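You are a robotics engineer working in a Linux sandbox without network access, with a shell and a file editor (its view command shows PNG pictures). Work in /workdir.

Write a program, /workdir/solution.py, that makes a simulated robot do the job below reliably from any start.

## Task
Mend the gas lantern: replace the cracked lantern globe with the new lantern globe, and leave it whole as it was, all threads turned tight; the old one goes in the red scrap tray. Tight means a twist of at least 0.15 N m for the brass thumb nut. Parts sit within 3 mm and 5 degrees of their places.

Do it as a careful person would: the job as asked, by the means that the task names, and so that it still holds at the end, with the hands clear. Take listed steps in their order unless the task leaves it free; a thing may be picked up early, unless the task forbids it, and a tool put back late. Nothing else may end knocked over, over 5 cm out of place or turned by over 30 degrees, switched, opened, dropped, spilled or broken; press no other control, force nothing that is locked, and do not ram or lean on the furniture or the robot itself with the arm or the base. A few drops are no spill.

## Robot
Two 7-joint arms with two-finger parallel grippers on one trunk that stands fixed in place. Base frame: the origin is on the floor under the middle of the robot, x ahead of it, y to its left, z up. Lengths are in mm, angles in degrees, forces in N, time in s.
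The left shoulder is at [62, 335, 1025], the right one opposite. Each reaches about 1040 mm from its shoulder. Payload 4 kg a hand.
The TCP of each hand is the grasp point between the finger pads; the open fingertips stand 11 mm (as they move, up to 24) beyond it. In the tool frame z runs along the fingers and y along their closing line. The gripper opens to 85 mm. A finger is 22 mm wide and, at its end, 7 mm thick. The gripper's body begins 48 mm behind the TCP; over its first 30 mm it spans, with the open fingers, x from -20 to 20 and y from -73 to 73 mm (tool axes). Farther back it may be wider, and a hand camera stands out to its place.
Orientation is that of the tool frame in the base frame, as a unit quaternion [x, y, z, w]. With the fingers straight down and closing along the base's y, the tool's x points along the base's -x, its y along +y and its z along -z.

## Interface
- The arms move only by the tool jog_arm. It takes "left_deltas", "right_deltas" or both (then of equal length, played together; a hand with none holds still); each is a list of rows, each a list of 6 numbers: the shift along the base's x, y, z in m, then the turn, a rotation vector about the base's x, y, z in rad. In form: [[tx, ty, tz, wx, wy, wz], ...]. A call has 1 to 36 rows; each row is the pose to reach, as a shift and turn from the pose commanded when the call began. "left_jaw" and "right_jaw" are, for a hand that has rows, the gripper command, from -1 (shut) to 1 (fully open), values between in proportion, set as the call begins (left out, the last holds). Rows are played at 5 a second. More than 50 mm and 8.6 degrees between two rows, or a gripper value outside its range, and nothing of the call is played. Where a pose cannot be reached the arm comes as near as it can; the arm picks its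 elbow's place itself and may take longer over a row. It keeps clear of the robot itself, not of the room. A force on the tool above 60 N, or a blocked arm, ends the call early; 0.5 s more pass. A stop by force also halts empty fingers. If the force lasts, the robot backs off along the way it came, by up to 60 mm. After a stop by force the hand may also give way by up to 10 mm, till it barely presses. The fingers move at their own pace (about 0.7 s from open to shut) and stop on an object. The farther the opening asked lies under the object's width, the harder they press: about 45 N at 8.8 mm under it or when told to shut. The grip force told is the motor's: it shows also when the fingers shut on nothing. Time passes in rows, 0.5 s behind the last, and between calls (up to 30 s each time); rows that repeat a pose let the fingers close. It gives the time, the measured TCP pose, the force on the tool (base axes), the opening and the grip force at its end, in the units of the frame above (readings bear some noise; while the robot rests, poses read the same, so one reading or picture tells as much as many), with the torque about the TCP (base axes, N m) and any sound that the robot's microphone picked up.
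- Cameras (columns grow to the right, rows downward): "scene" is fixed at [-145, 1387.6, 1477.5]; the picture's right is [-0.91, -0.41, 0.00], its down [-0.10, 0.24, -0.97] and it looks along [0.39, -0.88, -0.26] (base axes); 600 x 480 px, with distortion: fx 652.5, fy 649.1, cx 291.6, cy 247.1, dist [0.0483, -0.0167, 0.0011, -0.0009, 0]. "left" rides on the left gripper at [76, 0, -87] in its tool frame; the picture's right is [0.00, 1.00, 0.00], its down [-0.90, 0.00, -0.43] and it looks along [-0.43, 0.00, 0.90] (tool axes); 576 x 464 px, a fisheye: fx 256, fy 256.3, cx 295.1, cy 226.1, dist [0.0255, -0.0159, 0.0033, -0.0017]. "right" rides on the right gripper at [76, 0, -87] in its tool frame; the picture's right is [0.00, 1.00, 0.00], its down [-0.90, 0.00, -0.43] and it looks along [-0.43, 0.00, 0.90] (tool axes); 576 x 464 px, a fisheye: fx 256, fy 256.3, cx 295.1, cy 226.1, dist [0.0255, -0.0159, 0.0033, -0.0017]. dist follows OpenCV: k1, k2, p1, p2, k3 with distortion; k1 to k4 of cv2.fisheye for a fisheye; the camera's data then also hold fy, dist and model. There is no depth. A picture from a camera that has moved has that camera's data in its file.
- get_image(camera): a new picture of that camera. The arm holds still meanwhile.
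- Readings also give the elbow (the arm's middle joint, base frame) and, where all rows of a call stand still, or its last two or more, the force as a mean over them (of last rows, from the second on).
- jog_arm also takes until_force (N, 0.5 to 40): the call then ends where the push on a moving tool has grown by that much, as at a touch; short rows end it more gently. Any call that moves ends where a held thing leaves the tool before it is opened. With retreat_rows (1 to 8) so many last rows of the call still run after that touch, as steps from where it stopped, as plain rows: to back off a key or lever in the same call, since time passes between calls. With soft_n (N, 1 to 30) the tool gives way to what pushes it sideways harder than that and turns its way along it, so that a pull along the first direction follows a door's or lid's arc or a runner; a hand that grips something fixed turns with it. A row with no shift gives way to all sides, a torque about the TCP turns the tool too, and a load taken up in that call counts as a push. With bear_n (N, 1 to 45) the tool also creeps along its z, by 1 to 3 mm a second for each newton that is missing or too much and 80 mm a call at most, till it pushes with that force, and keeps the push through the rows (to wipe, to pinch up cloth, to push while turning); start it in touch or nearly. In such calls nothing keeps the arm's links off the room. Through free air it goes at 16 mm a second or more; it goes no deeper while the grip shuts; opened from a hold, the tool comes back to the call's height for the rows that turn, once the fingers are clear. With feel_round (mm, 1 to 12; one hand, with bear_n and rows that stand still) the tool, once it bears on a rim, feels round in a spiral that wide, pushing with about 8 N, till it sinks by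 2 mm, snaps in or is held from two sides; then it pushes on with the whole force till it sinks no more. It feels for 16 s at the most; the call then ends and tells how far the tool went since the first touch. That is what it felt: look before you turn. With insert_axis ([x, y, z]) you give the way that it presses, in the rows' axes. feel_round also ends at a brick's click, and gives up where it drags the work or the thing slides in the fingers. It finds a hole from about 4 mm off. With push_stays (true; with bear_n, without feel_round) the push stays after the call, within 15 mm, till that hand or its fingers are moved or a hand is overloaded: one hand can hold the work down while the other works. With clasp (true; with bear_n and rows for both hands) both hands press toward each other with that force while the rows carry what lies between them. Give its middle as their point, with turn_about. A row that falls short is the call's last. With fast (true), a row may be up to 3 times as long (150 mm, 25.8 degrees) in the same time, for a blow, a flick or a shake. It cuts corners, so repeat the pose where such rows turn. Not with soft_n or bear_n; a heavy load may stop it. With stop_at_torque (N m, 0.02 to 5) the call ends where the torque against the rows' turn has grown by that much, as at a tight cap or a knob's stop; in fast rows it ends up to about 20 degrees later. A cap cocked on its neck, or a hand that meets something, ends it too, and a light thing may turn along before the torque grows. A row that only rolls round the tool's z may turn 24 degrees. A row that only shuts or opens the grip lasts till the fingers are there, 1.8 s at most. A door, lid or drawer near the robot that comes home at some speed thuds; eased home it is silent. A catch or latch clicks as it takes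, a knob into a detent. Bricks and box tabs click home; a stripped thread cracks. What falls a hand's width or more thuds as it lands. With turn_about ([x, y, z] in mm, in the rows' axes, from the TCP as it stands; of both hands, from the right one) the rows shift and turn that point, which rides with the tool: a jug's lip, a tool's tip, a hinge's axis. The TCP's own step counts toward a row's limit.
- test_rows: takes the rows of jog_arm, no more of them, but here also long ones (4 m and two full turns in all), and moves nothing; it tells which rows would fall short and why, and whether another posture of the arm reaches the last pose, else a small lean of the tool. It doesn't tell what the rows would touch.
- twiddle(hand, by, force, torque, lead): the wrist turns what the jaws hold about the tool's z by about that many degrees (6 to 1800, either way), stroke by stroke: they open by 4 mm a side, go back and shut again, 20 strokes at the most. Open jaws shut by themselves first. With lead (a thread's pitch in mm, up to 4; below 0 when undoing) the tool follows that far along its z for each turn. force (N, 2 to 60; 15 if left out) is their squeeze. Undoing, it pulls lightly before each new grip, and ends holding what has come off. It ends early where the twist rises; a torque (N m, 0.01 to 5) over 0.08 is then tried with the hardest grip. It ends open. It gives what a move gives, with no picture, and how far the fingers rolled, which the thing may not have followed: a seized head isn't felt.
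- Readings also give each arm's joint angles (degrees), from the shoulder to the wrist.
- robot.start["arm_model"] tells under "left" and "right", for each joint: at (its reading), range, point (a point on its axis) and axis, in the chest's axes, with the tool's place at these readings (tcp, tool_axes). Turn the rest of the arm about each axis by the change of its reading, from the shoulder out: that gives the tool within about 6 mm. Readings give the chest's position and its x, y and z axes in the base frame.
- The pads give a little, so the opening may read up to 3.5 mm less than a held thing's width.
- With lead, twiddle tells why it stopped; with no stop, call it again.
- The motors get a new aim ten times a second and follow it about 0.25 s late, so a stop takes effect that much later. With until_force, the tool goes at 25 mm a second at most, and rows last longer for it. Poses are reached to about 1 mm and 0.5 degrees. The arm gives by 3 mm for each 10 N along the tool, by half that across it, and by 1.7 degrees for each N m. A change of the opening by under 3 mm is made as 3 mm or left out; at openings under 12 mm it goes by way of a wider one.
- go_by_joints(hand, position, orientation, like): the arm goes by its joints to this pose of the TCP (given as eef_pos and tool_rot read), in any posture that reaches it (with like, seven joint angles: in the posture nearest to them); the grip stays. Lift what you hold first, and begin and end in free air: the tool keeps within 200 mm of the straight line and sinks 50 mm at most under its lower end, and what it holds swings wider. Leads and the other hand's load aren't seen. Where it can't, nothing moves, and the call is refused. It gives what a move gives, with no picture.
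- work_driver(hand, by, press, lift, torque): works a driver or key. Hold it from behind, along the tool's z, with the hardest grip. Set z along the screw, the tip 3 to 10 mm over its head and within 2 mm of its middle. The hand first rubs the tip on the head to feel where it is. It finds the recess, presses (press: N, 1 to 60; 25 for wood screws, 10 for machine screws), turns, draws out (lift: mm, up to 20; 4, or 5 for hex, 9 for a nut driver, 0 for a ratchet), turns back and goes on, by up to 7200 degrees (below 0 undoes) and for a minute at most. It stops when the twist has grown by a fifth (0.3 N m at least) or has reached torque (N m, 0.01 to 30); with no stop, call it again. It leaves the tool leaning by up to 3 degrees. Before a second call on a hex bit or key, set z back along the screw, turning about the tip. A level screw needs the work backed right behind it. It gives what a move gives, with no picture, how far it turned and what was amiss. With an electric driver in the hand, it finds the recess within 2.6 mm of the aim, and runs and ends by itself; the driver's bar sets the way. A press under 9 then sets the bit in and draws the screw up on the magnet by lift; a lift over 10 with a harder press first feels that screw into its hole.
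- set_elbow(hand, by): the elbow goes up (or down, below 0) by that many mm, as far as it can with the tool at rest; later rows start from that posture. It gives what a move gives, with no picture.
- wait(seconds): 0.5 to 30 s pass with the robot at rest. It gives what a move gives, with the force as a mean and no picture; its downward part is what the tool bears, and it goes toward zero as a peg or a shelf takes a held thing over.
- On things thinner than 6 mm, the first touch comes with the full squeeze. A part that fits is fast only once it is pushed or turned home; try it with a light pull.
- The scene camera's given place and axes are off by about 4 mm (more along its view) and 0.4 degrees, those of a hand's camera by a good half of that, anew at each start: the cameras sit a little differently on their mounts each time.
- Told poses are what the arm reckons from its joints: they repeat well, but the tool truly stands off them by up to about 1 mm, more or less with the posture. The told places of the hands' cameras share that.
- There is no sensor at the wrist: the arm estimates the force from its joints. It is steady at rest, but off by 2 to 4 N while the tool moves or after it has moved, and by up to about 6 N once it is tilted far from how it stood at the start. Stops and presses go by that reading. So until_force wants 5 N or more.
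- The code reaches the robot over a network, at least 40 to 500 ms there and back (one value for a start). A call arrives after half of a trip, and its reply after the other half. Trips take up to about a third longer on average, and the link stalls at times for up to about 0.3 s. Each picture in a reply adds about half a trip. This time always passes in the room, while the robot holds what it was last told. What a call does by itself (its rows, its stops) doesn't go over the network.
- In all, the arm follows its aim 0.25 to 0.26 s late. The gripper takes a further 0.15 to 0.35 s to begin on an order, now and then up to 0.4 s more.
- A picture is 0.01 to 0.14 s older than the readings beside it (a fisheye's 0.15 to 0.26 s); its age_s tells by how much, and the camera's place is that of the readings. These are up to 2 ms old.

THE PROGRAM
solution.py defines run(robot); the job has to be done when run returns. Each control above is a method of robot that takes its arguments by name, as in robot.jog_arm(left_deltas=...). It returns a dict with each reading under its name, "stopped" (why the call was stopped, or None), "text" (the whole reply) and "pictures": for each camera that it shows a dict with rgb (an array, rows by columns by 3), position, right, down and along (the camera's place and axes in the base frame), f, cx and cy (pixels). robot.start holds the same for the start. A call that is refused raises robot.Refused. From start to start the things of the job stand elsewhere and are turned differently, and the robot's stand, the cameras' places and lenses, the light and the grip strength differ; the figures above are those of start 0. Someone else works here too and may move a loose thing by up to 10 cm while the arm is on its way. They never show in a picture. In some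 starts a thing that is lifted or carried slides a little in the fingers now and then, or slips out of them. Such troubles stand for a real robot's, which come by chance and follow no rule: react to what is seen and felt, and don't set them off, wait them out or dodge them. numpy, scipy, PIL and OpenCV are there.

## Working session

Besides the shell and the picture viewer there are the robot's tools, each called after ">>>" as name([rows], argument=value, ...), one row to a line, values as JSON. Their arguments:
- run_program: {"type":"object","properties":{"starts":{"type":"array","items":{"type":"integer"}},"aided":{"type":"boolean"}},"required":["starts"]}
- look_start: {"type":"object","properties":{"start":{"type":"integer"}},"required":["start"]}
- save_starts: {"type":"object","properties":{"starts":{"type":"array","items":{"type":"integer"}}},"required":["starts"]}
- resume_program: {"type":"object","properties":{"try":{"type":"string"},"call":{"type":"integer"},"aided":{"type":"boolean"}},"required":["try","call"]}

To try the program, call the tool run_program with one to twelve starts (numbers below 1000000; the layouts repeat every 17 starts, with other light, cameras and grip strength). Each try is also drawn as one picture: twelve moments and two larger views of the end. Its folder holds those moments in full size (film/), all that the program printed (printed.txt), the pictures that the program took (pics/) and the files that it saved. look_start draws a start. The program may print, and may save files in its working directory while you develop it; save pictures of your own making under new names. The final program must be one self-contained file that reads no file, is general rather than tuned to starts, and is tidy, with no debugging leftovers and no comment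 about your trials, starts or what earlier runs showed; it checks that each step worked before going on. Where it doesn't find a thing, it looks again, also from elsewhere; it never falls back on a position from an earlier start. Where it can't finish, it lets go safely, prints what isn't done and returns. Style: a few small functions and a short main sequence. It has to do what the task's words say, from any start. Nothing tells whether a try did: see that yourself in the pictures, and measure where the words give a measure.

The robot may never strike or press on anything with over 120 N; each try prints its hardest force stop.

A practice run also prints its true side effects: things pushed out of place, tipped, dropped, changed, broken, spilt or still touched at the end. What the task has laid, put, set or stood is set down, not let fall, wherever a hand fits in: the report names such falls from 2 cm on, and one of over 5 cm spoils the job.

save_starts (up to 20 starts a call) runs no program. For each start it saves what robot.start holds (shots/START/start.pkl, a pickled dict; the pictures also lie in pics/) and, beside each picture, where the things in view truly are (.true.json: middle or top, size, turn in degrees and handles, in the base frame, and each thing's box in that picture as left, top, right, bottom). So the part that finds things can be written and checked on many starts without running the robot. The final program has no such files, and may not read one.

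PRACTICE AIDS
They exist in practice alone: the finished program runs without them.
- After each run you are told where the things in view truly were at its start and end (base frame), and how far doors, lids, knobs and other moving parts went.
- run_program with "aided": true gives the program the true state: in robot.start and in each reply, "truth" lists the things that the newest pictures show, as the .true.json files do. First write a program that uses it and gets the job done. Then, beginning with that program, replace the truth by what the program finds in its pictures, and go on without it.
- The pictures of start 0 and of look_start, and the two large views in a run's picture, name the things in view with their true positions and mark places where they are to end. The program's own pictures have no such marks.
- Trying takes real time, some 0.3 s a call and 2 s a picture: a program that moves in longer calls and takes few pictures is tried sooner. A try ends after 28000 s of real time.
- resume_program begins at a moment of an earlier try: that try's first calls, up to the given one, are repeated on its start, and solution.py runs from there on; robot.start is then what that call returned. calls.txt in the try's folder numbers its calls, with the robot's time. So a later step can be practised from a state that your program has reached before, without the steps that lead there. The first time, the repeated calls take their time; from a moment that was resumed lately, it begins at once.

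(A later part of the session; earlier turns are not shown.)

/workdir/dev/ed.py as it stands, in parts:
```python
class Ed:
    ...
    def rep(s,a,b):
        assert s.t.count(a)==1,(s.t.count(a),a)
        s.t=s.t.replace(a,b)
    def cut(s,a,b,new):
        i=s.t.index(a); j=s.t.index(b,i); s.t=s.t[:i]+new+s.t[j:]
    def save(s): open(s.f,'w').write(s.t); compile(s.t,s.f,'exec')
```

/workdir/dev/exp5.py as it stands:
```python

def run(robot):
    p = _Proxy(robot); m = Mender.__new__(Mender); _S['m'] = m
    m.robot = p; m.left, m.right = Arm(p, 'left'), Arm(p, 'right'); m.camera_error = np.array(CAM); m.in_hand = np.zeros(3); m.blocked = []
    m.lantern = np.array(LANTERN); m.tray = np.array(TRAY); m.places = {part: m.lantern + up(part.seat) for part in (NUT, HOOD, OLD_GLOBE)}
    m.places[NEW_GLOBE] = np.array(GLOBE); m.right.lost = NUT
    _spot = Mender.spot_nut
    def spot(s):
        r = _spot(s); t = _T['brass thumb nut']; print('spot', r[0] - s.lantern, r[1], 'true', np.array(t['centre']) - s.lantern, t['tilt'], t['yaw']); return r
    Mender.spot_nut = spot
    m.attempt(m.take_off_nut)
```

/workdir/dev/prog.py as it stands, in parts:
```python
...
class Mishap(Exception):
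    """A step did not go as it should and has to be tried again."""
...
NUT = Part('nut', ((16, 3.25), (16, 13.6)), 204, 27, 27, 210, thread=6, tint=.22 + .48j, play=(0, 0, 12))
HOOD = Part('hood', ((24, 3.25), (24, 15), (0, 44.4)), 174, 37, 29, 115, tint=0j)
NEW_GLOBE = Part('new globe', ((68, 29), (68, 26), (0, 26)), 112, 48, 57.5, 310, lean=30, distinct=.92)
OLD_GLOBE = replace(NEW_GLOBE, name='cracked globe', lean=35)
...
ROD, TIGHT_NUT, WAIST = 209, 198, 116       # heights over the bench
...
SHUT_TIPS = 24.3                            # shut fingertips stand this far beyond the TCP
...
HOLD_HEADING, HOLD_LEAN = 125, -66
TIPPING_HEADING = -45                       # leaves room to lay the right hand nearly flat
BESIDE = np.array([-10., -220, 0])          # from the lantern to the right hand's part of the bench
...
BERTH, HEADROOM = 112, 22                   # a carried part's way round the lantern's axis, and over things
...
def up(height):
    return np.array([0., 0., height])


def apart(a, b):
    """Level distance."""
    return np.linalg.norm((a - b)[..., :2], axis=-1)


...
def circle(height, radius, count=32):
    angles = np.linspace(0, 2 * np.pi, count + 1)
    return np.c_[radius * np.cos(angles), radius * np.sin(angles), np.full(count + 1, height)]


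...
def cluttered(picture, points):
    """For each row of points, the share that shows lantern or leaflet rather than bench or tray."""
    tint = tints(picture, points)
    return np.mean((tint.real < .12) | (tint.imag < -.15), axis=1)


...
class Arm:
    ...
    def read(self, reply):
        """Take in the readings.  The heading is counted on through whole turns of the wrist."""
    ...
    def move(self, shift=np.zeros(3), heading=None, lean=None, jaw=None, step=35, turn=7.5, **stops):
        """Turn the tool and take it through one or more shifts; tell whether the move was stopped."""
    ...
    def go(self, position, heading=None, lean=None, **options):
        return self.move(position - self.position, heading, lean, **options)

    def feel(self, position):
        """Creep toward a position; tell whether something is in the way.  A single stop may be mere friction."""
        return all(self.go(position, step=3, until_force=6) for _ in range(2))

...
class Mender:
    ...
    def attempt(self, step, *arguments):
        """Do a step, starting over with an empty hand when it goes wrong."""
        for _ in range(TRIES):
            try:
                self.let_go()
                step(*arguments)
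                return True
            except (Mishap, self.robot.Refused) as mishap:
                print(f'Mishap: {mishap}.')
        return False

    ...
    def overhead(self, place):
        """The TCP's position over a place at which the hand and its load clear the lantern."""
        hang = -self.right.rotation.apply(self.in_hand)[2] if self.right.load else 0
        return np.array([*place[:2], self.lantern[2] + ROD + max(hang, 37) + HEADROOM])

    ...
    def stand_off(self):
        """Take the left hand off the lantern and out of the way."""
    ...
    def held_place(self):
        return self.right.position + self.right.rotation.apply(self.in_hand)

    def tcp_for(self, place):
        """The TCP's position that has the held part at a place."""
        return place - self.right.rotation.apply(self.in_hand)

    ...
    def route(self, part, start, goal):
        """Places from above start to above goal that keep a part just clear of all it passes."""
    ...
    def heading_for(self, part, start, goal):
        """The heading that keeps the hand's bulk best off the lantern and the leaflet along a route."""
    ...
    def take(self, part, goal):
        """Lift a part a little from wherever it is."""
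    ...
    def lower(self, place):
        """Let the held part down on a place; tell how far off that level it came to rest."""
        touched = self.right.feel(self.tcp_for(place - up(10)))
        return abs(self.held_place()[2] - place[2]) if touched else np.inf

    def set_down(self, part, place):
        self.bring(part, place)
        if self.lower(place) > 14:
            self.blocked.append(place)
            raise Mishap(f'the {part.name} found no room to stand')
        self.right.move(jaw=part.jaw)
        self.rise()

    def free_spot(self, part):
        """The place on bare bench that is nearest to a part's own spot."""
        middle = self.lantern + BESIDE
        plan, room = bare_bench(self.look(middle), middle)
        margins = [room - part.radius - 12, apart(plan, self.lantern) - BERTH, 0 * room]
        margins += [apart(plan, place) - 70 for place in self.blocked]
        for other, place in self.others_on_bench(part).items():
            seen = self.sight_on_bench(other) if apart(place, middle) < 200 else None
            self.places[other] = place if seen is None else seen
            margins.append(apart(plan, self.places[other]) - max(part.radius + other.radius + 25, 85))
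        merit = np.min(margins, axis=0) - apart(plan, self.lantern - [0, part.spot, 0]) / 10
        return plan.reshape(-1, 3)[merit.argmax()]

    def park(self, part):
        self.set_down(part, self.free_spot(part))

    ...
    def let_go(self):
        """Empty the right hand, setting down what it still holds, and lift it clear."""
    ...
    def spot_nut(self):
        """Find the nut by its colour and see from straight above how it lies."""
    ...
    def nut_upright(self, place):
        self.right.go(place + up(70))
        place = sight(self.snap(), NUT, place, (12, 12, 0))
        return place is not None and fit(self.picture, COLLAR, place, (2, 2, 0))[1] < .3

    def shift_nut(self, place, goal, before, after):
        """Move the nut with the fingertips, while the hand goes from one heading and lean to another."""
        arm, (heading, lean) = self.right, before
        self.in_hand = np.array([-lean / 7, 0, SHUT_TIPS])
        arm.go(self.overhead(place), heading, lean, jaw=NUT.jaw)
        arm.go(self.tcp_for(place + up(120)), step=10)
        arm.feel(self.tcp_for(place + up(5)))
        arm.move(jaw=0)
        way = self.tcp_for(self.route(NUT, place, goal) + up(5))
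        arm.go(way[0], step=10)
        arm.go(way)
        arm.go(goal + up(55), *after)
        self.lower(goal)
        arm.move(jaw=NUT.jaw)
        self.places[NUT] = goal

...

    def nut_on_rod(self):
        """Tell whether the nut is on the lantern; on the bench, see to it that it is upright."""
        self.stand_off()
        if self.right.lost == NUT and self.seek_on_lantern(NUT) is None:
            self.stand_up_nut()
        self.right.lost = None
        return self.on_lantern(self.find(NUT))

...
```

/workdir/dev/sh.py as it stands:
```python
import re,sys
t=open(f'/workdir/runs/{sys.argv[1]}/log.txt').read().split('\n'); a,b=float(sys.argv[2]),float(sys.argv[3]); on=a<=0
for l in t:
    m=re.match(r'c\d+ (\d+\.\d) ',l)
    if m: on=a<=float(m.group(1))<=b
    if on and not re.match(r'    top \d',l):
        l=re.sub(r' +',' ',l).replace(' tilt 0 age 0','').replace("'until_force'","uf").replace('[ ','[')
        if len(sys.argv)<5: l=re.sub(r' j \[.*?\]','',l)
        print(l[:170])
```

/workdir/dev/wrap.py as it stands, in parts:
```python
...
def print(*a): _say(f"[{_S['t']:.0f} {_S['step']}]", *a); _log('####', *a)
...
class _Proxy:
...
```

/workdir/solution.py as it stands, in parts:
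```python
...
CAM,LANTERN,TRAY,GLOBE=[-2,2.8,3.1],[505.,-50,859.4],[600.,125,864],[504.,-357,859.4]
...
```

View /workdir/runs/025_start13/film.png

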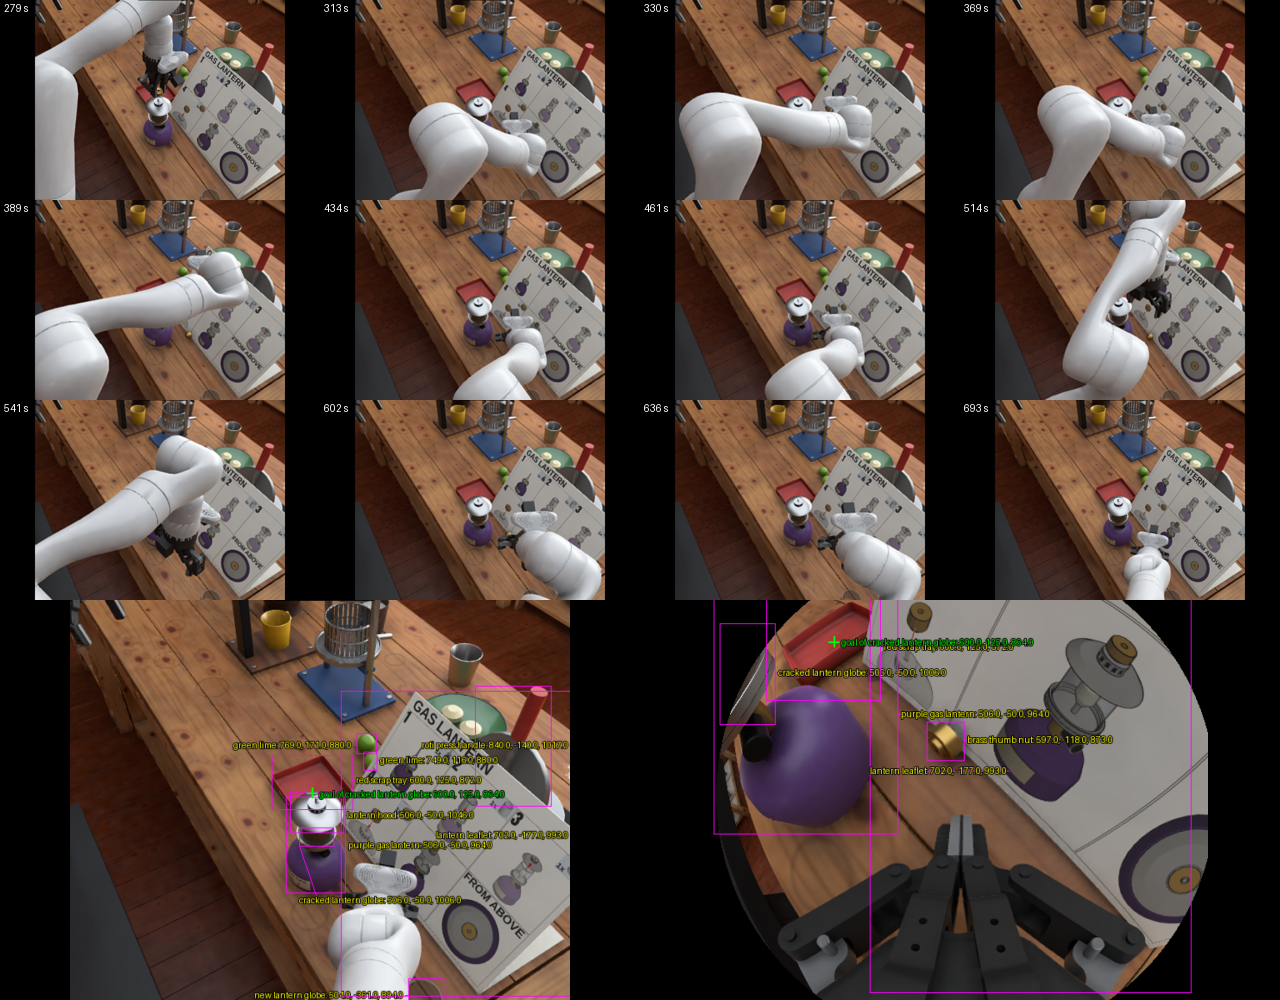

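View /workdir/runs/025_start13/q004.png

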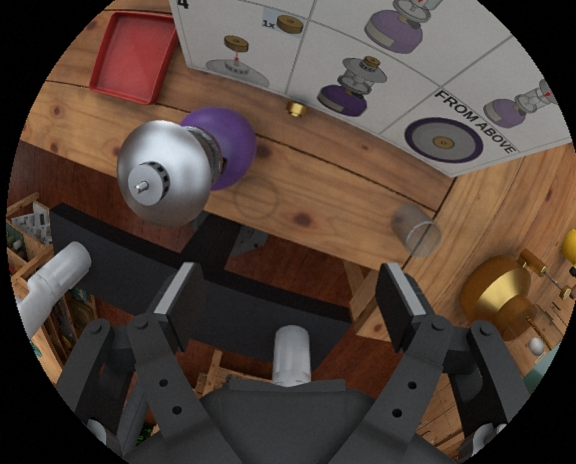

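```bash
cd /workdir; cat dev/ed.py; cp dev/prog.py dev/prog_025.py; python - <<'E'
import sys; sys.path.insert(0,'dev')
from ed import Ed
e=Ed('dev/prog.py')
s=open('dev/prog.py').read()
a=s.index("    def shift_nut("); b=s.index("    def nut_on_rod(")
new='''    def touch_down(self, place, heading, lean, jaw):
        """Bring the fingertips down at a place on the bench, as far as they go."""
        arm = self.right
        self.in_hand = np.array([-lean / 7, 0, SHUT_TIPS])
        arm.go(self.overhead(place), heading, lean, jaw=jaw)
        arm.go(self.tcp_for(place + up(120)), step=10)
        arm.feel(self.tcp_for(place + up(5)))

    def shift_nut(self, place, goal, before, after):
        """Move the nut with the fingertips, while the hand goes from one heading and lean to another."""
        arm = self.right
        self.touch_down(place, *before, NUT.jaw)
        arm.move(jaw=0)
        if arm.width < 10:
            raise Mishap('the fingers missed the nut')
        way = self.tcp_for(self.route(NUT, place, goal) + up(5))
        arm.go(way[0], step=10)
        arm.go(way)
        arm.go(goal + up(55), *after)
        self.lower(goal)
        arm.move(jaw=NUT.jaw)
        self.places[NUT] = goal

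    def stand_up_nut(self):
        """Bring a nut that has fallen to its spot, and tip it by quarter turns till it stands upright."""
        goal, ring = self.free_spot(NUT), circle(0, 32)[1:]
        for _ in range(10):
            place, axis = self.spot_nut()
            skew = 0 if axis is None else (axis - TIPPING_HEADING + 45) % 180 - 45
            slanted = self.heading_for(replace(NUT, lean=40), place, goal), 40
            crowding = cluttered(self.picture, place + ring[:, None]) @ ring
            if np.linalg.norm(crowding) > 100:
                self.touch_down(place, *slanted, 0)
                self.right.move(-30 * crowding / np.linalg.norm(crowding), step=3, until_force=20)
            elif apart(place, goal) > 25:
                self.shift_nut(place, goal, slanted, slanted)
            elif abs(skew) > 15:
                self.shift_nut(place, goal, (TIPPING_HEADING + skew, 0), (TIPPING_HEADING, 0))
            elif axis is None and self.nut_upright(place):
                return
            else:
                self.shift_nut(place, goal, (TIPPING_HEADING, -25), (TIPPING_HEADING, 65))
        raise Mishap('the nut does not stand upright')

'''
open('dev/prog.py','w').write(s[:a]+new+s[b:])
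E
(cat dev/prog.py dev/wrap.py; echo 'CAM,LANTERN,TRAY,GLOBE=[-2,2.8,3.1],[505.,-50,859.4],[600.,125,864],[504.,-357,859.4]; TRIES=2'; cat dev/exp5.py) > solution.py
```

```text
class Ed:
    def __init__(s, f='prog.py'): s.f=f; s.t=open(f).read()
    def rep(s,a,b):
        assert s.t.count(a)==1,(s.t.count(a),a)
        s.t=s.t.replace(a,b)
    def cut(s,a,b,new):
        i=s.t.index(a); j=s.t.index(b,i); s.t=s.t[:i]+new+s.t[j:]
    def save(s): open(s.f,'w').write(s.t); compile(s.t,s.f,'exec')
```

>>> resume_program(try="runs/022_start13", call=143, aided=true)

```text
start 13: the program ran to its end; ended at 414 s after 69 calls; force stops 0; side effects: none; picture: runs/026_start13/film.png
truly, at the start (base frame, mm): new lantern globe middle [497.0, -207.0, 894.0], turned -3.0 degrees; lantern hood middle [505.0, -50.0, 1046.0], turned -90.0 degrees; brass thumb nut middle [505.0, -50.0, 1066.0], turned -90.0 degrees; cracked lantern globe middle [505.0, -50.0, 1006.0], turned -90.0 degrees; red scrap tray top [600.0, 125.0, 864.0], turned -91.0 degrees; purple gas lantern middle [505.0, -50.0, 964.0], turned -90.0 degrees; red scrap tray middle [600.0, 125.0, 872.0], turned -91.0 degrees; lantern leaflet middle [694.0, -180.0, 993.0], turned -90.0 degrees
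truly, at the end (base frame, mm): new lantern globe middle [505.0, -362.0, 894.0], turned -2.0 degrees; lantern hood middle [506.0, -50.0, 1046.0], turned -90.0 degrees; brass thumb nut middle [512.0, -257.0, 868.0], turned 96.0 degrees; cracked lantern globe middle [506.0, -50.0, 1006.0], turned -90.0 degrees; red scrap tray top [600.0, 125.0, 864.0], turned -91.0 degrees; lantern leaflet middle [694.0, -180.0, 993.0], turned -90.0 degrees; purple gas lantern middle [506.0, -50.0, 964.0], turned -90.0 degrees; pressure lamp middle [467.0, -651.0, 1051.0], turned 0.0 degrees; pressure lamp air pump middle [555.0, -645.0, 1024.0], slid to -0.0 (shut 0.0, open 35.0); roti press handle middle [840.0, -140.0, 1017.0], turned to -0.0 degrees (shut 0.0, open 80.0); pressure lamp spark button middle [386.0, -666.0, 944.0], slid to -0.0 (shut 0.0, open 4.0)
truly, parts that move: roti press handle turns from 0 (shut) to 80 (open) degrees: -0 at the start, -0 to -0 on the way, -0 at the end; pressure lamp air pump slides from 0 (shut) to 35 (open) mm: -0 at the start, -0 to -0 on the way, -0 at the end; pressure lamp spark button slides from 0 (shut) to 4 (open) mm: -0 at the start, -0 to -0 on the way, -0 at the end; pressure lamp fuel valve turns from 0 (shut) to 120 (open) degrees: 0 at the start, 0 to 0 on the way, 0 at the end
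[296 take_off_nut ] spot [ 81.  -81.5   0. ] 0.0 true [ 81.5 -82.9  13.6] 90 93.0
[319 take_off_nut ] spot [ 60.7 -81.5   0. ] None true [ 61.5 -82.9   8.6] 0 113.0
[348 take_off_nut ] spot [   1.2 -203.8    0. ] None true [   1.5 -205.9    8.6] 0 106.0
[366 take_off_nut ] Mishap: the fingers missed the nut.
[379 take_off_nut ] spot [ -18.3 -146.     0. ] None true [ -17.4 -146.9    8.6] 0 104.0
[407 take_off_nut ] spot [   6.4 -205.8    0. ] None true [   6.6 -206.9    8.6] 0 96.0
```

```bash
cd /workdir; python dev/sh.py 026_start13 296 414 | grep -v "^ pic\|top tip"
```

```text
c10 296.0 r [514.3 -158.5 1127.3] h21 l-0 w 85.3 F [0.1 0.8 1.4] 
#### spot [81. -81.5 0. ] 0.0 true [81.5 -82.9 13.6] 90 93.0
c12 299.2 r [586.4 -132.7 1126.4] h61 l40 w 0.0 F [0.5 2.5 -1.2] 
c13 302.4 r [581.3 -141.4 1002.1] h61 l40 w 0.0 F [1.9 2.5 -0.8] 
c14 309.3 r [582.2 -141.1 911.2] h61 l40 w 0.0 F [2. 2.1 -1.2] {uf: 6} STOP 
c15 310.6 r [582. -141.2 911.2] h61 l40 w 0.0 F [1.9 2.2 -0.9] {uf: 6} STOP 
c16 313.4 r [550.5 -141.1 911.3] h61 l40 w 0.0 F [1.6 2.3 -1.9] {uf: 20} 
c17 315.4 r [551.1 -141.4 1126.8] h61 l40 w 0.0 F [2.8 3.1 -2. ] 
c18 317.7 r [515.5 -159.3 1128.3] h21 l0 w 85.3 F [2. 1.9 0.1] 
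c20 318.8 r [494.7 -158.8 1126.7] h22 l0 w 85.3 F [0.6 1.3 0.7] 
#### spot [60.7 -81.5 0. ] None true [61.5 -82.9 8.6] 0 113.0
c22 321.5 r [566.6 -132.4 1128. ] h77 l40 w 47.2 F [1.3 2.9 -2. ] 
c23 324.7 r [563.3 -142.3 1001.2] h76 l40 w 47.2 F [1.5 3.2 -0.2] 
c24 332.6 r [563.6 -142.4 886.7] h76 l40 w 47.2 F [1.1 2.5 -1.3] {uf: 6} 
c25 334.5 r [563.5 -142.4 886.8] h76 l40 w 27.5 F [0.8 2.3 -1. ] 
c26 335.7 r [563.3 -143. 908.6] h77 l40 w 27.5 F [2.2 2.9 -2. ] 
c27 337.5 r [502.6 -271. 908.9] h76 l40 w 27.5 F [1.3 1.3 -1.4] 
c28 338.3 r [505.9 -259.5 914.2] h77 l40 w 27.5 F [2.4 0.3 -1.8] 
c29 340.6 r [504.6 -264.8 897.3] h76 l40 w 27.5 F [1.6 2.4 -0.3] {uf: 6} STOP 
c30 341.8 r [504.6 -265.2 896.8] h76 l39 w 27.5 F [1.7 2.3 0.3] {uf: 6} STOP 
 lower loose nut [0. -210. 0.] 15.0 signed 15.0
c31 343.1 r [504.7 -265. 896.8] h76 l39 w 47.2 F [0.8 2.2 2.6] 
c32 345.1 r [504.2 -264.7 1127.1] h76 l40 w 47.2 F [1.2 2.1 -1.2] 
c33 347.9 r [431.5 -272.7 1127.5] h9 l0 w 85.3 F [2.1 1.7 0.2] 
#### spot [1.2 -203.8 0. ] None true [1.5 -205.9 8.6] 0 106.0
c35 350.2 r [506.4 -254.5 928.4] h10 l0 w 85.3 F [2.3 1. 0.9] 
 sight nut (12, 12, 0) None 0.28 true [488. -197. 860.]
c37 352.8 r [506.6 -253. 1128.3] h-45 l-25 w 47.2 F [1.7 1.8 -1.3] 
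c38 356.1 r [511.6 -259.3 1002.3] h-45 l-25 w 47.2 F [1.6 1.7 -0.5] 
c39 363.9 r [511.9 -258.8 887.7] h-45 l-25 w 47.2 F [2.7 2. -0.1] {uf: 6} 
c40 365.7 r [511.9 -258.8 887.8] h-45 l-25 w 0.0 F [2.7 2.1 -0.2] 
#### Mishap: the fingers missed the nut.
c41 367.7 r [511.3 -259. 1127.8] h-45 l-25 w 0.0 F [1.4 1.1 -0.5] 
c42 368.6 l [330. 380.4 1200.2] h125 l-20 w 85.3 F [-0.5 0.6 -0.6] 
c43 369.4 l [330. 380.4 1200.2] h125 l-20 w 85.3 F [-0.6 0.6 -0.6] 
c44 372.3 r [441.5 -90.3 1127.2] h33 l-0 w 85.3 F [1.2 1.5 1.5] 
 sight nut (5, 5, 6) None 1.12 true [488. -197. 860.]
c46 375.3 r [421.5 -281.1 1127.9] h8 l0 w 85.3 F [1.3 1.4 1. ] 
 sight new globe (130, 150, 0) [503.2 -355.5 859.4] 1.00 err [0.2 1.5 -0.6]
c48 377.7 r [431.3 -268.6 1127.1] h10 l-0 w 85.3 F [1.6 2.3 1.7] 
c50 379.0 r [415.1 -219. 1127.5] h18 l-0 w 85.3 F [2.3 2. 0. ] 
#### spot [-18.3 -146. 0. ] None true [-17.4 -146.9 8.6] 0 104.0
c52 381.1 r [487.1 -196.9 1127.3] h29 l40 w 47.2 F [1.5 2.9 0.8] 
c53 384.3 r [477.2 -201.6 1001.4] h29 l40 w 47.2 F [1.4 3.6 -0.3] 
c54 392.1 r [477.3 -201.6 887.2] h29 l40 w 47.2 F [0.4 2.7 -0.5] {uf: 6} 
c55 394.0 r [477.2 -201.8 887.3] h29 l40 w 26.0 F [0.7 2.4 -0.2] 
c56 395.3 r [477.1 -201.1 908.8] h29 l40 w 26.0 F [1.1 3. -1.5] 
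c57 396.3 r [495.6 -265.8 907.8] h29 l40 w 26.0 F [0.9 3.6 -1.8] 
c58 397.1 r [505.4 -259.7 915.6] h29 l40 w 26.0 F [0.2 3.3 -2.6] 
c59 399.6 r [500.6 -261.5 896.7] h29 l40 w 26.0 F [0.8 2.9 -3.1] {uf: 6} STOP 
c60 400.7 r [501.1 -262.3 897.7] h29 l40 w 26.0 F [1.1 3.5 -2.1] {uf: 6} STOP 
 lower loose nut [0. -210. 0.] 16.0 signed 16.0
c61 402.1 r [501.1 -262.4 898. ] h29 l40 w 46.8 F [1.8 3.4 -0.9] 
c62 405.3 r [501.3 -261.8 1126.3] h29 l40 w 46.8 F [2.5 2.2 -1.7] 
c63 407.2 r [430.2 -272.3 1128.3] h9 l0 w 85.3 F [2.7 1.1 0.4] 
#### spot [6.4 -205.8 0. ] None true [6.6 -206.9 8.6] 0 96.0
c65 410.3 r [512.6 -256.7 930.1] h10 l0 w 85.3 F [1.2 2.3 1. ] 
 sight nut (12, 12, 0) [512.9 -256.6 859.4] 1.42 err [0.9 0.4 -0.6]
c67 412.4 r [511.8 -256.6 1126.7] h10 l0 w 85.3 F [0.3 0.5 0.1] 
c68 413.6 r [437.3 -269.1 1127.5] h10 l0 w 85.3 F [2.2 1.4 -0.2] 
 sight nut (130, 150, 0) [510.8 -255.1 859.4] 1.52 err [-1.2 1.9 -0.6]
```

```bash
cd /workdir; python - <<'E'
import sys; sys.path.insert(0,'dev')
from ed import Ed
e=Ed('dev/prog.py')
e.rep('''TIPPING_HEADING = -45                       # leaves room to lay the right hand nearly flat''',
'''TIPPING_SPOT, TIPPING_HEADING = 175, -45    # there the right hand has room to lie nearly flat''')
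e.rep('''    def free_spot(self, part):
        """The place on bare bench that is nearest to a part's own spot."""''','''    def free_spot(self, part, distance):
        """The free place for a part that is nearest to a point at this distance beside the lantern."""''')
e.rep("self.lantern - [0, part.spot, 0]) / 10","self.lantern - [0, distance, 0]) / 10")
e.rep("self.set_down(part, self.free_spot(part))","self.set_down(part, self.free_spot(part, part.spot))")
e.cut("    def stand_up_nut(","    def nut_on_rod(",'''    def stand_up_nut(self):
        """Draw a fallen nut out of any corner, and tip it by quarter turns till it stands upright."""
        goal, ring = self.free_spot(NUT, TIPPING_SPOT), circle(0, 36)[1:]
        for _ in range(10):
            place, axis = self.spot_nut()
            crowding = cluttered(self.picture, place + ring[:, None]) @ ring
            skew = 0 if axis is None else (axis - TIPPING_HEADING + 45) % 180 - 45
            if np.linalg.norm(crowding) > 120:
                self.touch_down(place, self.heading_for(replace(NUT, lean=40), place, goal), 40, 0)
                self.right.move(-30 * crowding / np.linalg.norm(crowding), step=3, until_force=20)
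            elif apart(place, goal) > 25:
                plumb = self.heading_for(NUT, place, goal), 0
                self.shift_nut(place, goal, plumb, plumb)
            elif abs(skew) > 15:
                self.shift_nut(place, goal, (TIPPING_HEADING + skew, 0), (TIPPING_HEADING, 0))
            elif axis is None and self.nut_upright(place):
                return
            else:
                self.shift_nut(place, goal, (TIPPING_HEADING, -25), (TIPPING_HEADING, 65))
        raise Mishap('the nut does not stand upright')

''')
e.rep('''            self.let_go()
            self.park(NUT)
            self.stand_off()
''','''            self.let_go()
        self.park(NUT)
        self.stand_off()
''')
e.save()
E
cat > dev/exp6.py <<'E'

def run(robot):
    p = _Proxy(robot); m = Mender.__new__(Mender); _S['m'] = m
    m.robot = p; m.left, m.right = Arm(p, 'left'), Arm(p, 'right'); m.camera_error = np.array(CAM); m.in_hand = np.zeros(3); m.blocked = []
    m.lantern = np.array(LANTERN); m.tray = np.array(TRAY); m.places = {part: m.lantern + up(part.seat) for part in (NUT, HOOD, OLD_GLOBE)}
    m.places[NEW_GLOBE] = np.array(GLOBE); m.right.lost = NUT
    _spot = Mender.spot_nut
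    def spot(s):
        r = _spot(s); t = _T['brass thumb nut']; print('spot', (r[0] - s.lantern)[:2].round(), r[1] and round(r[1]), 'true', (np.array(t['centre']) - s.lantern)[:2].round(), t['tilt']); return r
    Mender.spot_nut = spot
    if not m.attempt(m.take_off_nut): return
    for d in DROPS:
        arm = m.right
        try:
            m.let_go(); m.take(NUT, m.lantern + up(NUT.seat))
            top = m.lantern + up(ROD + HEADROOM); away = (m.held_place() - top) * [1, 1, 0]; away /= np.linalg.norm(away)
            arm.go(m.tcp_for(m.route(NUT, m.held_place(), m.lantern + up(NUT.seat))))
            arm.go(m.tcp_for(top + away * (d - 8)))
            arm.move(away * 16, jaw=60, step=4)
        except Mishap as e: print(e)
        print('DROP', d); arm.load = None; arm.lost = NUT; m.places[NUT] = m.lantern + up(NUT.seat)
        if not m.attempt(m.take_off_nut): return
E
(cat dev/prog.py dev/wrap.py; echo 'CAM,LANTERN,TRAY,GLOBE=[-4.5,0.1,3.2],[555.,-50,859.4],[553.,190,864],[556.,-172,859.4]; TRIES=2; DROPS=[]'; cat dev/exp6.py) > /dev/null
(cat dev/prog.py dev/wrap.py; echo 'CAM,LANTERN,TRAY,GLOBE=[-2,2.8,3.1],[505.,-50,859.4],[600.,125,864],[504.,-357,859.4]; TRIES=2; DROPS=[60,45,30,52,18]'; cat dev/exp6.py) > solution.py
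```

```text
(no output)
```

>>> resume_program(try="runs/022_start13", call=143, aided=true)

```text
start 13: the program ran to its end; ended at 847 s after 281 calls; force stops 0; side effects: none; picture: runs/027_start13/film.png
truly, at the start (base frame, mm): new lantern globe middle [497.0, -207.0, 894.0], turned -3.0 degrees; lantern hood middle [505.0, -50.0, 1046.0], turned -90.0 degrees; brass thumb nut middle [505.0, -50.0, 1066.0], turned -90.0 degrees; cracked lantern globe middle [505.0, -50.0, 1006.0], turned -90.0 degrees; red scrap tray top [600.0, 125.0, 864.0], turned -91.0 degrees; purple gas lantern middle [505.0, -50.0, 964.0], turned -90.0 degrees; red scrap tray middle [600.0, 125.0, 872.0], turned -91.0 degrees; lantern leaflet middle [694.0, -180.0, 993.0], turned -90.0 degrees
truly, at the end (base frame, mm): new lantern globe middle [504.0, -357.0, 894.0], turned -3.0 degrees; lantern hood middle [506.0, -49.0, 1046.0], turned -89.0 degrees; brass thumb nut middle [488.0, -169.0, 868.0], turned 114.0 degrees; cracked lantern globe middle [506.0, -50.0, 1006.0], turned -90.0 degrees; red scrap tray top [600.0, 125.0, 864.0], turned -91.0 degrees; purple gas lantern middle [506.0, -50.0, 964.0], turned -90.0 degrees; lantern leaflet middle [695.0, -180.0, 993.0], turned -90.0 degrees; red scrap tray middle [600.0, 125.0, 872.0], turned -91.0 degrees; roti press handle middle [840.0, -140.0, 1017.0], turned to -0.0 degrees (shut 0.0, open 80.0); green lime middle [769.0, 61.0, 880.0], turned 108.0 degrees; green lime middle [749.0, 116.0, 880.0], turned 108.0 degrees; green lime middle [769.0, 171.0, 880.0], turned 108.0 degrees
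truly, parts that move: roti press handle turns from 0 (shut) to 80 (open) degrees: -0 at the start, -0 to -0 on the way, -0 at the end; pressure lamp air pump slides from 0 (shut) to 35 (open) mm: -0 at the start, -0 to -0 on the way, -0 at the end; pressure lamp spark button slides from 0 (shut) to 4 (open) mm: -0 at the start, -0 to -0 on the way, -0 at the end; pressure lamp fuel valve turns from 0 (shut) to 120 (open) degrees: 0 at the start, 0 to 0 on the way, 0 at the end
[296 take_off_nut ] spot [ 81. -82.] 0.0 true [ 81. -83.] 90
[318 take_off_nut ] spot [ 81. -82.] 0.0 true [ 81. -83.] 90
[339 take_off_nut ] spot [ 81. -81.] 0.0 true [ 81. -83.] 90
[360 take_off_nut ] spot [ 81. -82.] 0.0 true [ 82. -83.] 90
[381 take_off_nut ] spot [ 81. -81.] 0.0 true [ 82. -83.] 90
[402 take_off_nut ] spot [ 81. -82.] 0.0 true [ 82. -83.] 90
[424 take_off_nut ] spot [ 82. -81.] 0.0 true [ 82. -83.] 90
[445 take_off_nut ] spot [ 82. -81.] 0.0 true [ 82. -83.] 90
[467 take_off_nut ] spot [ 63. -82.] None true [ 64. -83.] 0
[489 take_off_nut ] spot [ 62. -82.] None true [ 64. -83.] 0
[507 take_off_nut ] Mishap: the nut does not stand upright.
[518 take_off_nut ] spot [ 60. -79.] None true [ 61. -81.] 0
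[540 take_off_nut ] spot [ 59. -80.] None true [ 59. -81.] 0
[562 take_off_nut ] spot [ 57. -79.] None true [ 57. -80.] 0
[594 take_off_nut ] spot [  -1. -174.] None true [   0. -174.] 0
[647 take_off_nut ] DROP 60
[664 take_off_nut ] spot [  58. -226.] None true [  58. -227.] 0
[697 take_off_nut ] spot [   1. -176.] None true [   1. -177.] 0
[753 take_off_nut ] DROP 45
[769 take_off_nut ] spot [  13. -126.] None true [  14. -128.] 0
[799 take_off_nut ] spot [   0. -177.] None true [   1. -178.] 0
[816 take_off_nut ] Mishap: the fingers missed the nut.
[828 take_off_nut ] spot [ -19. -117.] None true [ -18. -118.] 0
[847 take_off_nut ] Mishap: the right arm was stopped.
```

```bash
cd /workdir; python dev/sh.py 027_start13 296 340 | grep -v "^ pic\|top tip"; echo ...; python dev/sh.py 027_start13 445 500 | grep -v "^ pic\|top tip"; echo ...; python dev/sh.py 027_start13 798 850 | grep -v "^ pic\|top tip"
```

```text
c12 298.4 r [586.8 -131.4 1127. ] h63 l40 w 0.0 F [0.2 2. -1.7] 
c13 302.3 r [582.6 -142.6 1001.1] h63 l40 w 0.0 F [1.6 3.1 -0.8] 
c14 309.2 r [581.5 -142.6 911.2] h63 l40 w 0.0 F [2. 2.1 -0.3] {uf: 6} STOP 
c15 310.5 r [581.4 -142.4 911.1] h63 l40 w 0.0 F [1.8 2.5 0.3] {uf: 6} STOP 
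c16 313.3 r [550.6 -142.5 910.3] h63 l40 w 0.0 F [2. 2. -1.7] {uf: 20} 
c17 315.4 r [550.2 -141.8 1128. ] h63 l40 w 0.0 F [2.2 2.9 -2.8] 
c18 317.6 r [516.3 -159.7 1127.2] h21 l-0 w 85.3 F [2.4 1. 0.5] 
#### spot [81. -82.] 0.0 true [81. -83.] 90
c20 320.3 r [586.9 -130.9 1127.1] h63 l40 w 0.0 F [1.3 2.6 -1.4] 
c21 323.5 r [581.3 -142.2 1001. ] h63 l40 w 0.0 F [0.8 1.6 -1.6] 
c22 330.4 r [582.6 -141.8 911. ] h63 l40 w 0.0 F [2.2 1.9 0.3] {uf: 6} STOP 
c23 331.6 r [582.5 -142. 911. ] h63 l40 w 0.0 F [2.1 1.6 -0.5] {uf: 6} STOP 
c24 334.5 r [552.2 -142.3 910.9] h63 l40 w 0.0 F [2.3 1.3 -0.9] {uf: 20} 
c25 336.5 r [552.2 -142. 1127.7] h63 l40 w 0.0 F [3.1 1.7 -1.4] 
c26 338.7 r [516.1 -159.7 1127.9] h21 l1 w 85.3 F [1.9 2.7 0.3] 
#### spot [81. -81.] 0.0 true [81. -83.] 90
...
c68 447.1 r [587.2 -131. 1127.2] h63 l40 w 0.0 F [2.2 1.6 -1.3] 
c69 450.3 r [581.9 -142.6 1000.8] h63 l40 w 0.0 F [2.1 2. -0.5] 
c70 457.1 r [582.6 -141. 910.9] h63 l40 w 0.0 F [1. 2.2 0.5] {uf: 6} STOP 
c71 458.4 r [582.5 -141.1 911.4] h63 l40 w 0.0 F [1.3 1.1 0. ] {uf: 6} STOP 
c72 461.3 r [552.4 -140.5 910.9] h63 l40 w 0.0 F [2.9 1.6 -3. ] {uf: 20} 
c73 463.3 r [552.3 -141.3 1128. ] h63 l40 w 0.0 F [1.6 2.7 -1.1] 
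c74 465.5 r [515.8 -158.6 1127.1] h21 l0 w 84.8 F [0.2 2.1 0.6] 
c76 466.6 r [497.9 -160.6 1127.1] h22 l-0 w 84.8 F [1.5 1.4 0.7] 
#### spot [63. -82.] None true [64. -83.] 0
c78 469.4 r [569.3 -131.2 1127.9] h78 l40 w 0.0 F [1.9 0.9 -0.8] 
c79 472.7 r [565.2 -142.5 1000.8] h78 l40 w 0.0 F [2.4 1. -1.8] 
c80 480.1 r [566.6 -142.4 901.3] h78 l40 w 0.0 F [2.1 1.5 -0.6] {uf: 6} STOP 
c81 481.4 r [566.6 -142.5 901.4] h78 l40 w 0.0 F [2.3 1.6 -1.1] {uf: 6} STOP 
c82 484.2 r [536.4 -142.8 901. ] h78 l40 w 0.0 F [4.3 0.7 -1.7] {uf: 20} 
c83 486.2 r [536.2 -143.3 1128. ] h78 l40 w 0.0 F [2.7 1.1 -2.1] 
c84 488.8 r [498.7 -159.4 1127.7] h22 l0 w 85.3 F [0.5 1.9 0.9] 
#### spot [62. -82.] None true [64. -83.] 0
c86 491.9 r [567.4 -131.6 1126.6] h78 l40 w 0.0 F [1.8 2.4 -0.6] 
c87 495.2 r [566.2 -143. 1001.2] h78 l41 w 0.0 F [1.5 2.6 0.1] 
...
c257 798.6 r [431.5 -244.4 1126.4] h14 l0 w 85.3 F [1.1 2.1 -0.7] 
#### spot [0. -177.] None true [1. -178.] 0
c259 801.0 r [506. -226.4 929.2] h14 l-0 w 85.3 F [2. 1.8 1.2] 
 sight nut (12, 12, 0) None 0.25 true [488. -168. 860.]
c261 803.6 r [506.2 -226.3 1127.5] h-45 l-25 w 47.2 F [1.6 1.8 -0.5] 
c262 806.9 r [510.3 -231.6 1003.5] h-45 l-25 w 47.2 F [2.4 1.7 -0.2] 
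c263 814.7 r [511. -231.1 887.6] h-45 l-25 w 47.2 F [2.6 0.2 0.4] {uf: 6} 
c264 816.1 r [511. -231.2 887.9] h-45 l-25 w 0.0 F [2.8 0.2 0.5] 
#### Mishap: the fingers missed the nut.
c265 818.1 r [510.5 -231.3 1127.9] h-45 l-25 w 0.0 F [2.2 -0.4 -0.6] 
c266 819.0 l [329.7 379.7 1200.1] h125 l-20 w 85.3 F [-0.3 -0.5 0.5] 
c267 819.8 l [329.7 379.7 1200.2] h125 l-20 w 85.3 F [-0.3 -0.6 0.4] 
c268 822.6 r [442.3 -90.8 1126.7] h33 l-0 w 85.3 F [1.8 -0.3 -0.5] 
 sight nut (5, 5, 6) None 1.09 true [488. -168. 860.]
c270 825.2 r [420.4 -281.5 1128. ] h9 l0 w 85.3 F [0.9 1.3 0.6] 
 sight new globe (130, 150, 0) [503.3 -355.2 859.4] 0.99 err [-0.7 1.8 -0.6]
c272 827.2 r [432.1 -243.9 1126.6] h14 l-0 w 85.3 F [2.3 -0.1 0.3] 
c274 828.5 r [416.5 -194.2 1127.9] h21 l0 w 85.3 F [1. -0.7 -0.5] 
#### spot [-19. -117.] None true [-18. -118.] 0
c276 832.3 r [487.1 -167.4 1127.6] h-87 l-0 w 47.2 F [0.6 1.8 0.3] 
c277 835.7 r [486.4 -166.7 1003.2] h-87 l0 w 47.2 F [0.5 1.2 0.6] 
c278 843.5 r [487.2 -166.4 888.8] h-87 l-0 w 47.2 F [1.7 1.5 1. ] {uf: 6} 
c279 845.5 r [487.1 -166.4 888.9] h-87 l0 w 26.0 F [1.7 1.2 1.5] 
c280 846.7 r [486.7 -166.6 911.2] h-87 l0 w 26.0 F [0.4 1.6 -0.2] 
c281 847.4 r [490.4 -176.6 909.7] h-87 l-0 w 0.0 F [0.8 1.3 -0.3] STOP stopped in row 1 (right hand): the held thing left the tool; the commanded pose is now the measured
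#### Mishap: the right arm was stopped.
```

```bash
cd /workdir; python - <<'E'
import sys; sys.path.insert(0,'dev')
from ed import Ed
e=Ed('dev/prog.py')
e.rep('''                self.right.move(-30 * crowding / np.linalg.norm(crowding), step=3, until_force=20)
''','''                self.right.move(np.outer([0, -30], crowding / np.linalg.norm(crowding)) - up(3), step=3)
''')
e.save()
E
(cat dev/prog.py dev/wrap.py; echo 'CAM,LANTERN,TRAY,GLOBE=[-2,2.8,3.1],[505.,-50,859.4],[600.,125,864],[504.,-357,859.4]; TRIES=4; DROPS=[30,20,38,25,34]'; cat dev/exp6.py) > solution.py
```

```text
(no output)
```

>>> resume_program(try="runs/022_start13", call=143, aided=true)

```text
start 13: the program ran to its end; ended at 436 s after 78 calls; force stops 0; side effects: gl hood is still touched; picture: runs/028_start13/film.png
truly, at the start (base frame, mm): new lantern globe middle [497.0, -207.0, 894.0], turned -3.0 degrees; lantern hood middle [505.0, -50.0, 1046.0], turned -90.0 degrees; brass thumb nut middle [505.0, -50.0, 1066.0], turned -90.0 degrees; cracked lantern globe middle [505.0, -50.0, 1006.0], turned -90.0 degrees; red scrap tray top [600.0, 125.0, 864.0], turned -91.0 degrees; purple gas lantern middle [505.0, -50.0, 964.0], turned -90.0 degrees; red scrap tray middle [600.0, 125.0, 872.0], turned -91.0 degrees; lantern leaflet middle [694.0, -180.0, 993.0], turned -90.0 degrees
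truly, at the end (base frame, mm): new lantern globe middle [504.0, -357.0, 894.0], turned -3.0 degrees; lantern hood middle [505.0, -50.0, 1046.0], turned -90.0 degrees; brass thumb nut middle [539.0, -130.0, 868.0], turned 107.0 degrees; cracked lantern globe middle [505.0, -51.0, 1006.0], turned -90.0 degrees; red scrap tray top [600.0, 125.0, 864.0], turned -91.0 degrees; purple gas lantern middle [506.0, -50.0, 964.0], turned -90.0 degrees; lantern leaflet middle [694.0, -180.0, 993.0], turned -90.0 degrees; red scrap tray middle [600.0, 125.0, 872.0], turned -91.0 degrees; roti press handle middle [840.0, -140.0, 1017.0], turned to -0.0 degrees (shut 0.0, open 80.0); green lime middle [769.0, 61.0, 880.0], turned 108.0 degrees; green lime middle [749.0, 116.0, 880.0], turned 108.0 degrees; green lime middle [769.0, 171.0, 880.0], turned 108.0 degrees
truly, parts that move: roti press handle turns from 0 (shut) to 80 (open) degrees: -0 at the start, -0 to -0 on the way, -0 at the end; pressure lamp air pump slides from 0 (shut) to 35 (open) mm: -0 at the start, -0 to -0 on the way, -0 at the end; pressure lamp spark button slides from 0 (shut) to 4 (open) mm: -0 at the start, -0 to -0 on the way, -0 at the end
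[296 take_off_nut ] spot [ 81. -82.] 0.0 true [ 81. -83.] 90
[320 take_off_nut ] spot [ 62. -80.] None true [ 63. -81.] 0
[344 take_off_nut ] spot [ 32. -80.] None true [ 33. -80.] 0
[357 take_off_nut ] Mishap: the fingers missed the nut.
[369 take_off_nut ] spot [ 32. -78.] None true [ 33. -79.] 0
[384 take_off_nut ] Mishap: the fingers missed the nut.
[396 take_off_nut ] spot [ 33. -78.] None true [ 34. -80.] 0
[409 take_off_nut ] Mishap: the fingers missed the nut.
[422 take_off_nut ] spot [ 33. -79.] None true [ 34. -79.] 0
[436 take_off_nut ] Mishap: the fingers missed the nut.
```

```bash
cd /workdir; python - <<'E'
import sys; sys.path.insert(0,'dev')
from ed import Ed
e=Ed('dev/prog.py')
e.cut("    def stand_up_nut(","    def nut_on_rod(",'''    def stand_up_nut(self):
        """Draw a fallen nut out of any corner, and tip it by quarter turns till it stands upright."""
        goal, ring = self.free_spot(NUT, TIPPING_SPOT), circle(0, 31)[1:]
        for _ in range(10):
            place, axis = self.spot_nut()
            crowding = cluttered(self.picture, place + ring[:, None]) @ ring
            slanted = self.heading_for(replace(NUT, lean=32), place, goal), 32
            skew = 0 if axis is None else (axis - TIPPING_HEADING + 45) % 180 - 45
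            if np.linalg.norm(crowding) > 120:
                self.touch_down(place, *slanted, 0)
                self.right.move(np.outer([0, -30], crowding / np.linalg.norm(crowding)) - up(3), step=3)
            elif apart(place, goal) > 25:
                self.shift_nut(place, goal, slanted, slanted)
            elif abs(skew) > 15:
                self.shift_nut(place, goal, (TIPPING_HEADING + skew, 0), (TIPPING_HEADING, 0))
            elif axis is None and self.nut_upright(place):
                return
            else:
                self.shift_nut(place, goal, (TIPPING_HEADING, -25), (TIPPING_HEADING, 65))
        raise Mishap('the nut does not stand upright')

''')
e.save()
E
(cat dev/prog.py dev/wrap.py; echo 'CAM,LANTERN,TRAY,GLOBE=[-2,2.8,3.1],[505.,-50,859.4],[600.,125,864],[504.,-357,859.4]; TRIES=4; DROPS=[30,20,38,25,34]'; cat dev/exp6.py) > solution.py
```

```text
(no output)
```

>>> resume_program(try="runs/022_start13", call=143, aided=true)

```text
start 13: the program ran to its end; ended at 813 s after 319 calls; force stops 0; side effects: gl nut on the floor; picture: runs/029_start13/film.png
truly, at the start (base frame, mm): new lantern globe middle [497.0, -207.0, 894.0], turned -3.0 degrees; lantern hood middle [505.0, -50.0, 1046.0], turned -90.0 degrees; brass thumb nut middle [505.0, -50.0, 1066.0], turned -90.0 degrees; cracked lantern globe middle [505.0, -50.0, 1006.0], turned -90.0 degrees; red scrap tray top [600.0, 125.0, 864.0], turned -91.0 degrees; purple gas lantern middle [505.0, -50.0, 964.0], turned -90.0 degrees; red scrap tray middle [600.0, 125.0, 872.0], turned -91.0 degrees; lantern leaflet middle [694.0, -180.0, 993.0], turned -90.0 degrees
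truly, at the end (base frame, mm): new lantern globe middle [504.0, -357.0, 894.0], turned -3.0 degrees; lantern hood middle [506.0, -49.0, 1046.0], turned -90.0 degrees; brass thumb nut middle [814.0, 35.0, 8.0], turned 79.0 degrees; cracked lantern globe middle [506.0, -50.0, 1006.0], turned -90.0 degrees; red scrap tray top [600.0, 125.0, 864.0], turned -91.0 degrees; pressure lamp middle [467.0, -651.0, 1051.0], turned 0.0 degrees; pressure lamp air pump middle [555.0, -645.0, 1024.0], slid to -0.0 (shut 0.0, open 35.0); pressure lamp spark button middle [386.0, -666.0, 944.0], slid to -0.0 (shut 0.0, open 4.0); lantern leaflet middle [694.0, -180.0, 993.0], turned -90.0 degrees; pressure lamp fuel valve middle [450.0, -706.0, 970.0], turned to 0.0 degrees (shut 0.0, open 120.0); purple gas lantern middle [506.0, -50.0, 964.0], turned -90.0 degrees
truly, parts that move: roti press handle turns from 0 (shut) to 80 (open) degrees: -0 at the start, -0 to -0 on the way, -0 at the end; pressure lamp air pump slides from 0 (shut) to 35 (open) mm: -0 at the start, -0 to -0 on the way, -0 at the end; pressure lamp spark button slides from 0 (shut) to 4 (open) mm: -0 at the start, -0 to -0 on the way, -0 at the end; pressure lamp fuel valve turns from 0 (shut) to 120 (open) degrees: 0 at the start, 0 to 0 on the way, 0 at the end
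[296 take_off_nut ] spot [ 82. -82.] 0.0 true [ 81. -83.] 90
[319 take_off_nut ] spot [ 61. -81.] None true [ 62. -82.] 0
[348 take_off_nut ] spot [   1. -172.] None true [   1. -173.] 0
[366 take_off_nut ] Mishap: the fingers missed the nut.
[378 take_off_nut ] spot [ -19. -112.] None true [ -18. -114.] 0
[405 take_off_nut ] spot [   1. -175.] None true [   2. -176.] 0
[460 take_off_nut ] DROP 30
[480 take_off_nut ] spot [ 28. -68.] None true [ 29. -68.] 180
[505 take_off_nut ] spot [ 38. -93.] None true [ 39. -95.] 180
[534 take_off_nut ] spot [   1. -173.] None true [   2. -175.] 180
[570 take_off_nut ] spot [   2. -185.] -45 true [   2. -185.] 90
[599 take_off_nut ] spot [ -21. -154.] None true [ -21. -156.] 180
[626 take_off_nut ] spot [   2. -174.] None true [   3. -175.] 180
[658 take_off_nut ] spot [ -14. -178.] None true [ -13. -178.] 0
[716 take_off_nut ] DROP 20
[741 take_off_nut ] Mishap: the nut was not found.
[765 take_off_nut ] Mishap: the nut was not found.
[788 take_off_nut ] Mishap: the nut was not found.
[813 take_off_nut ] Mishap: the nut was not found.
```

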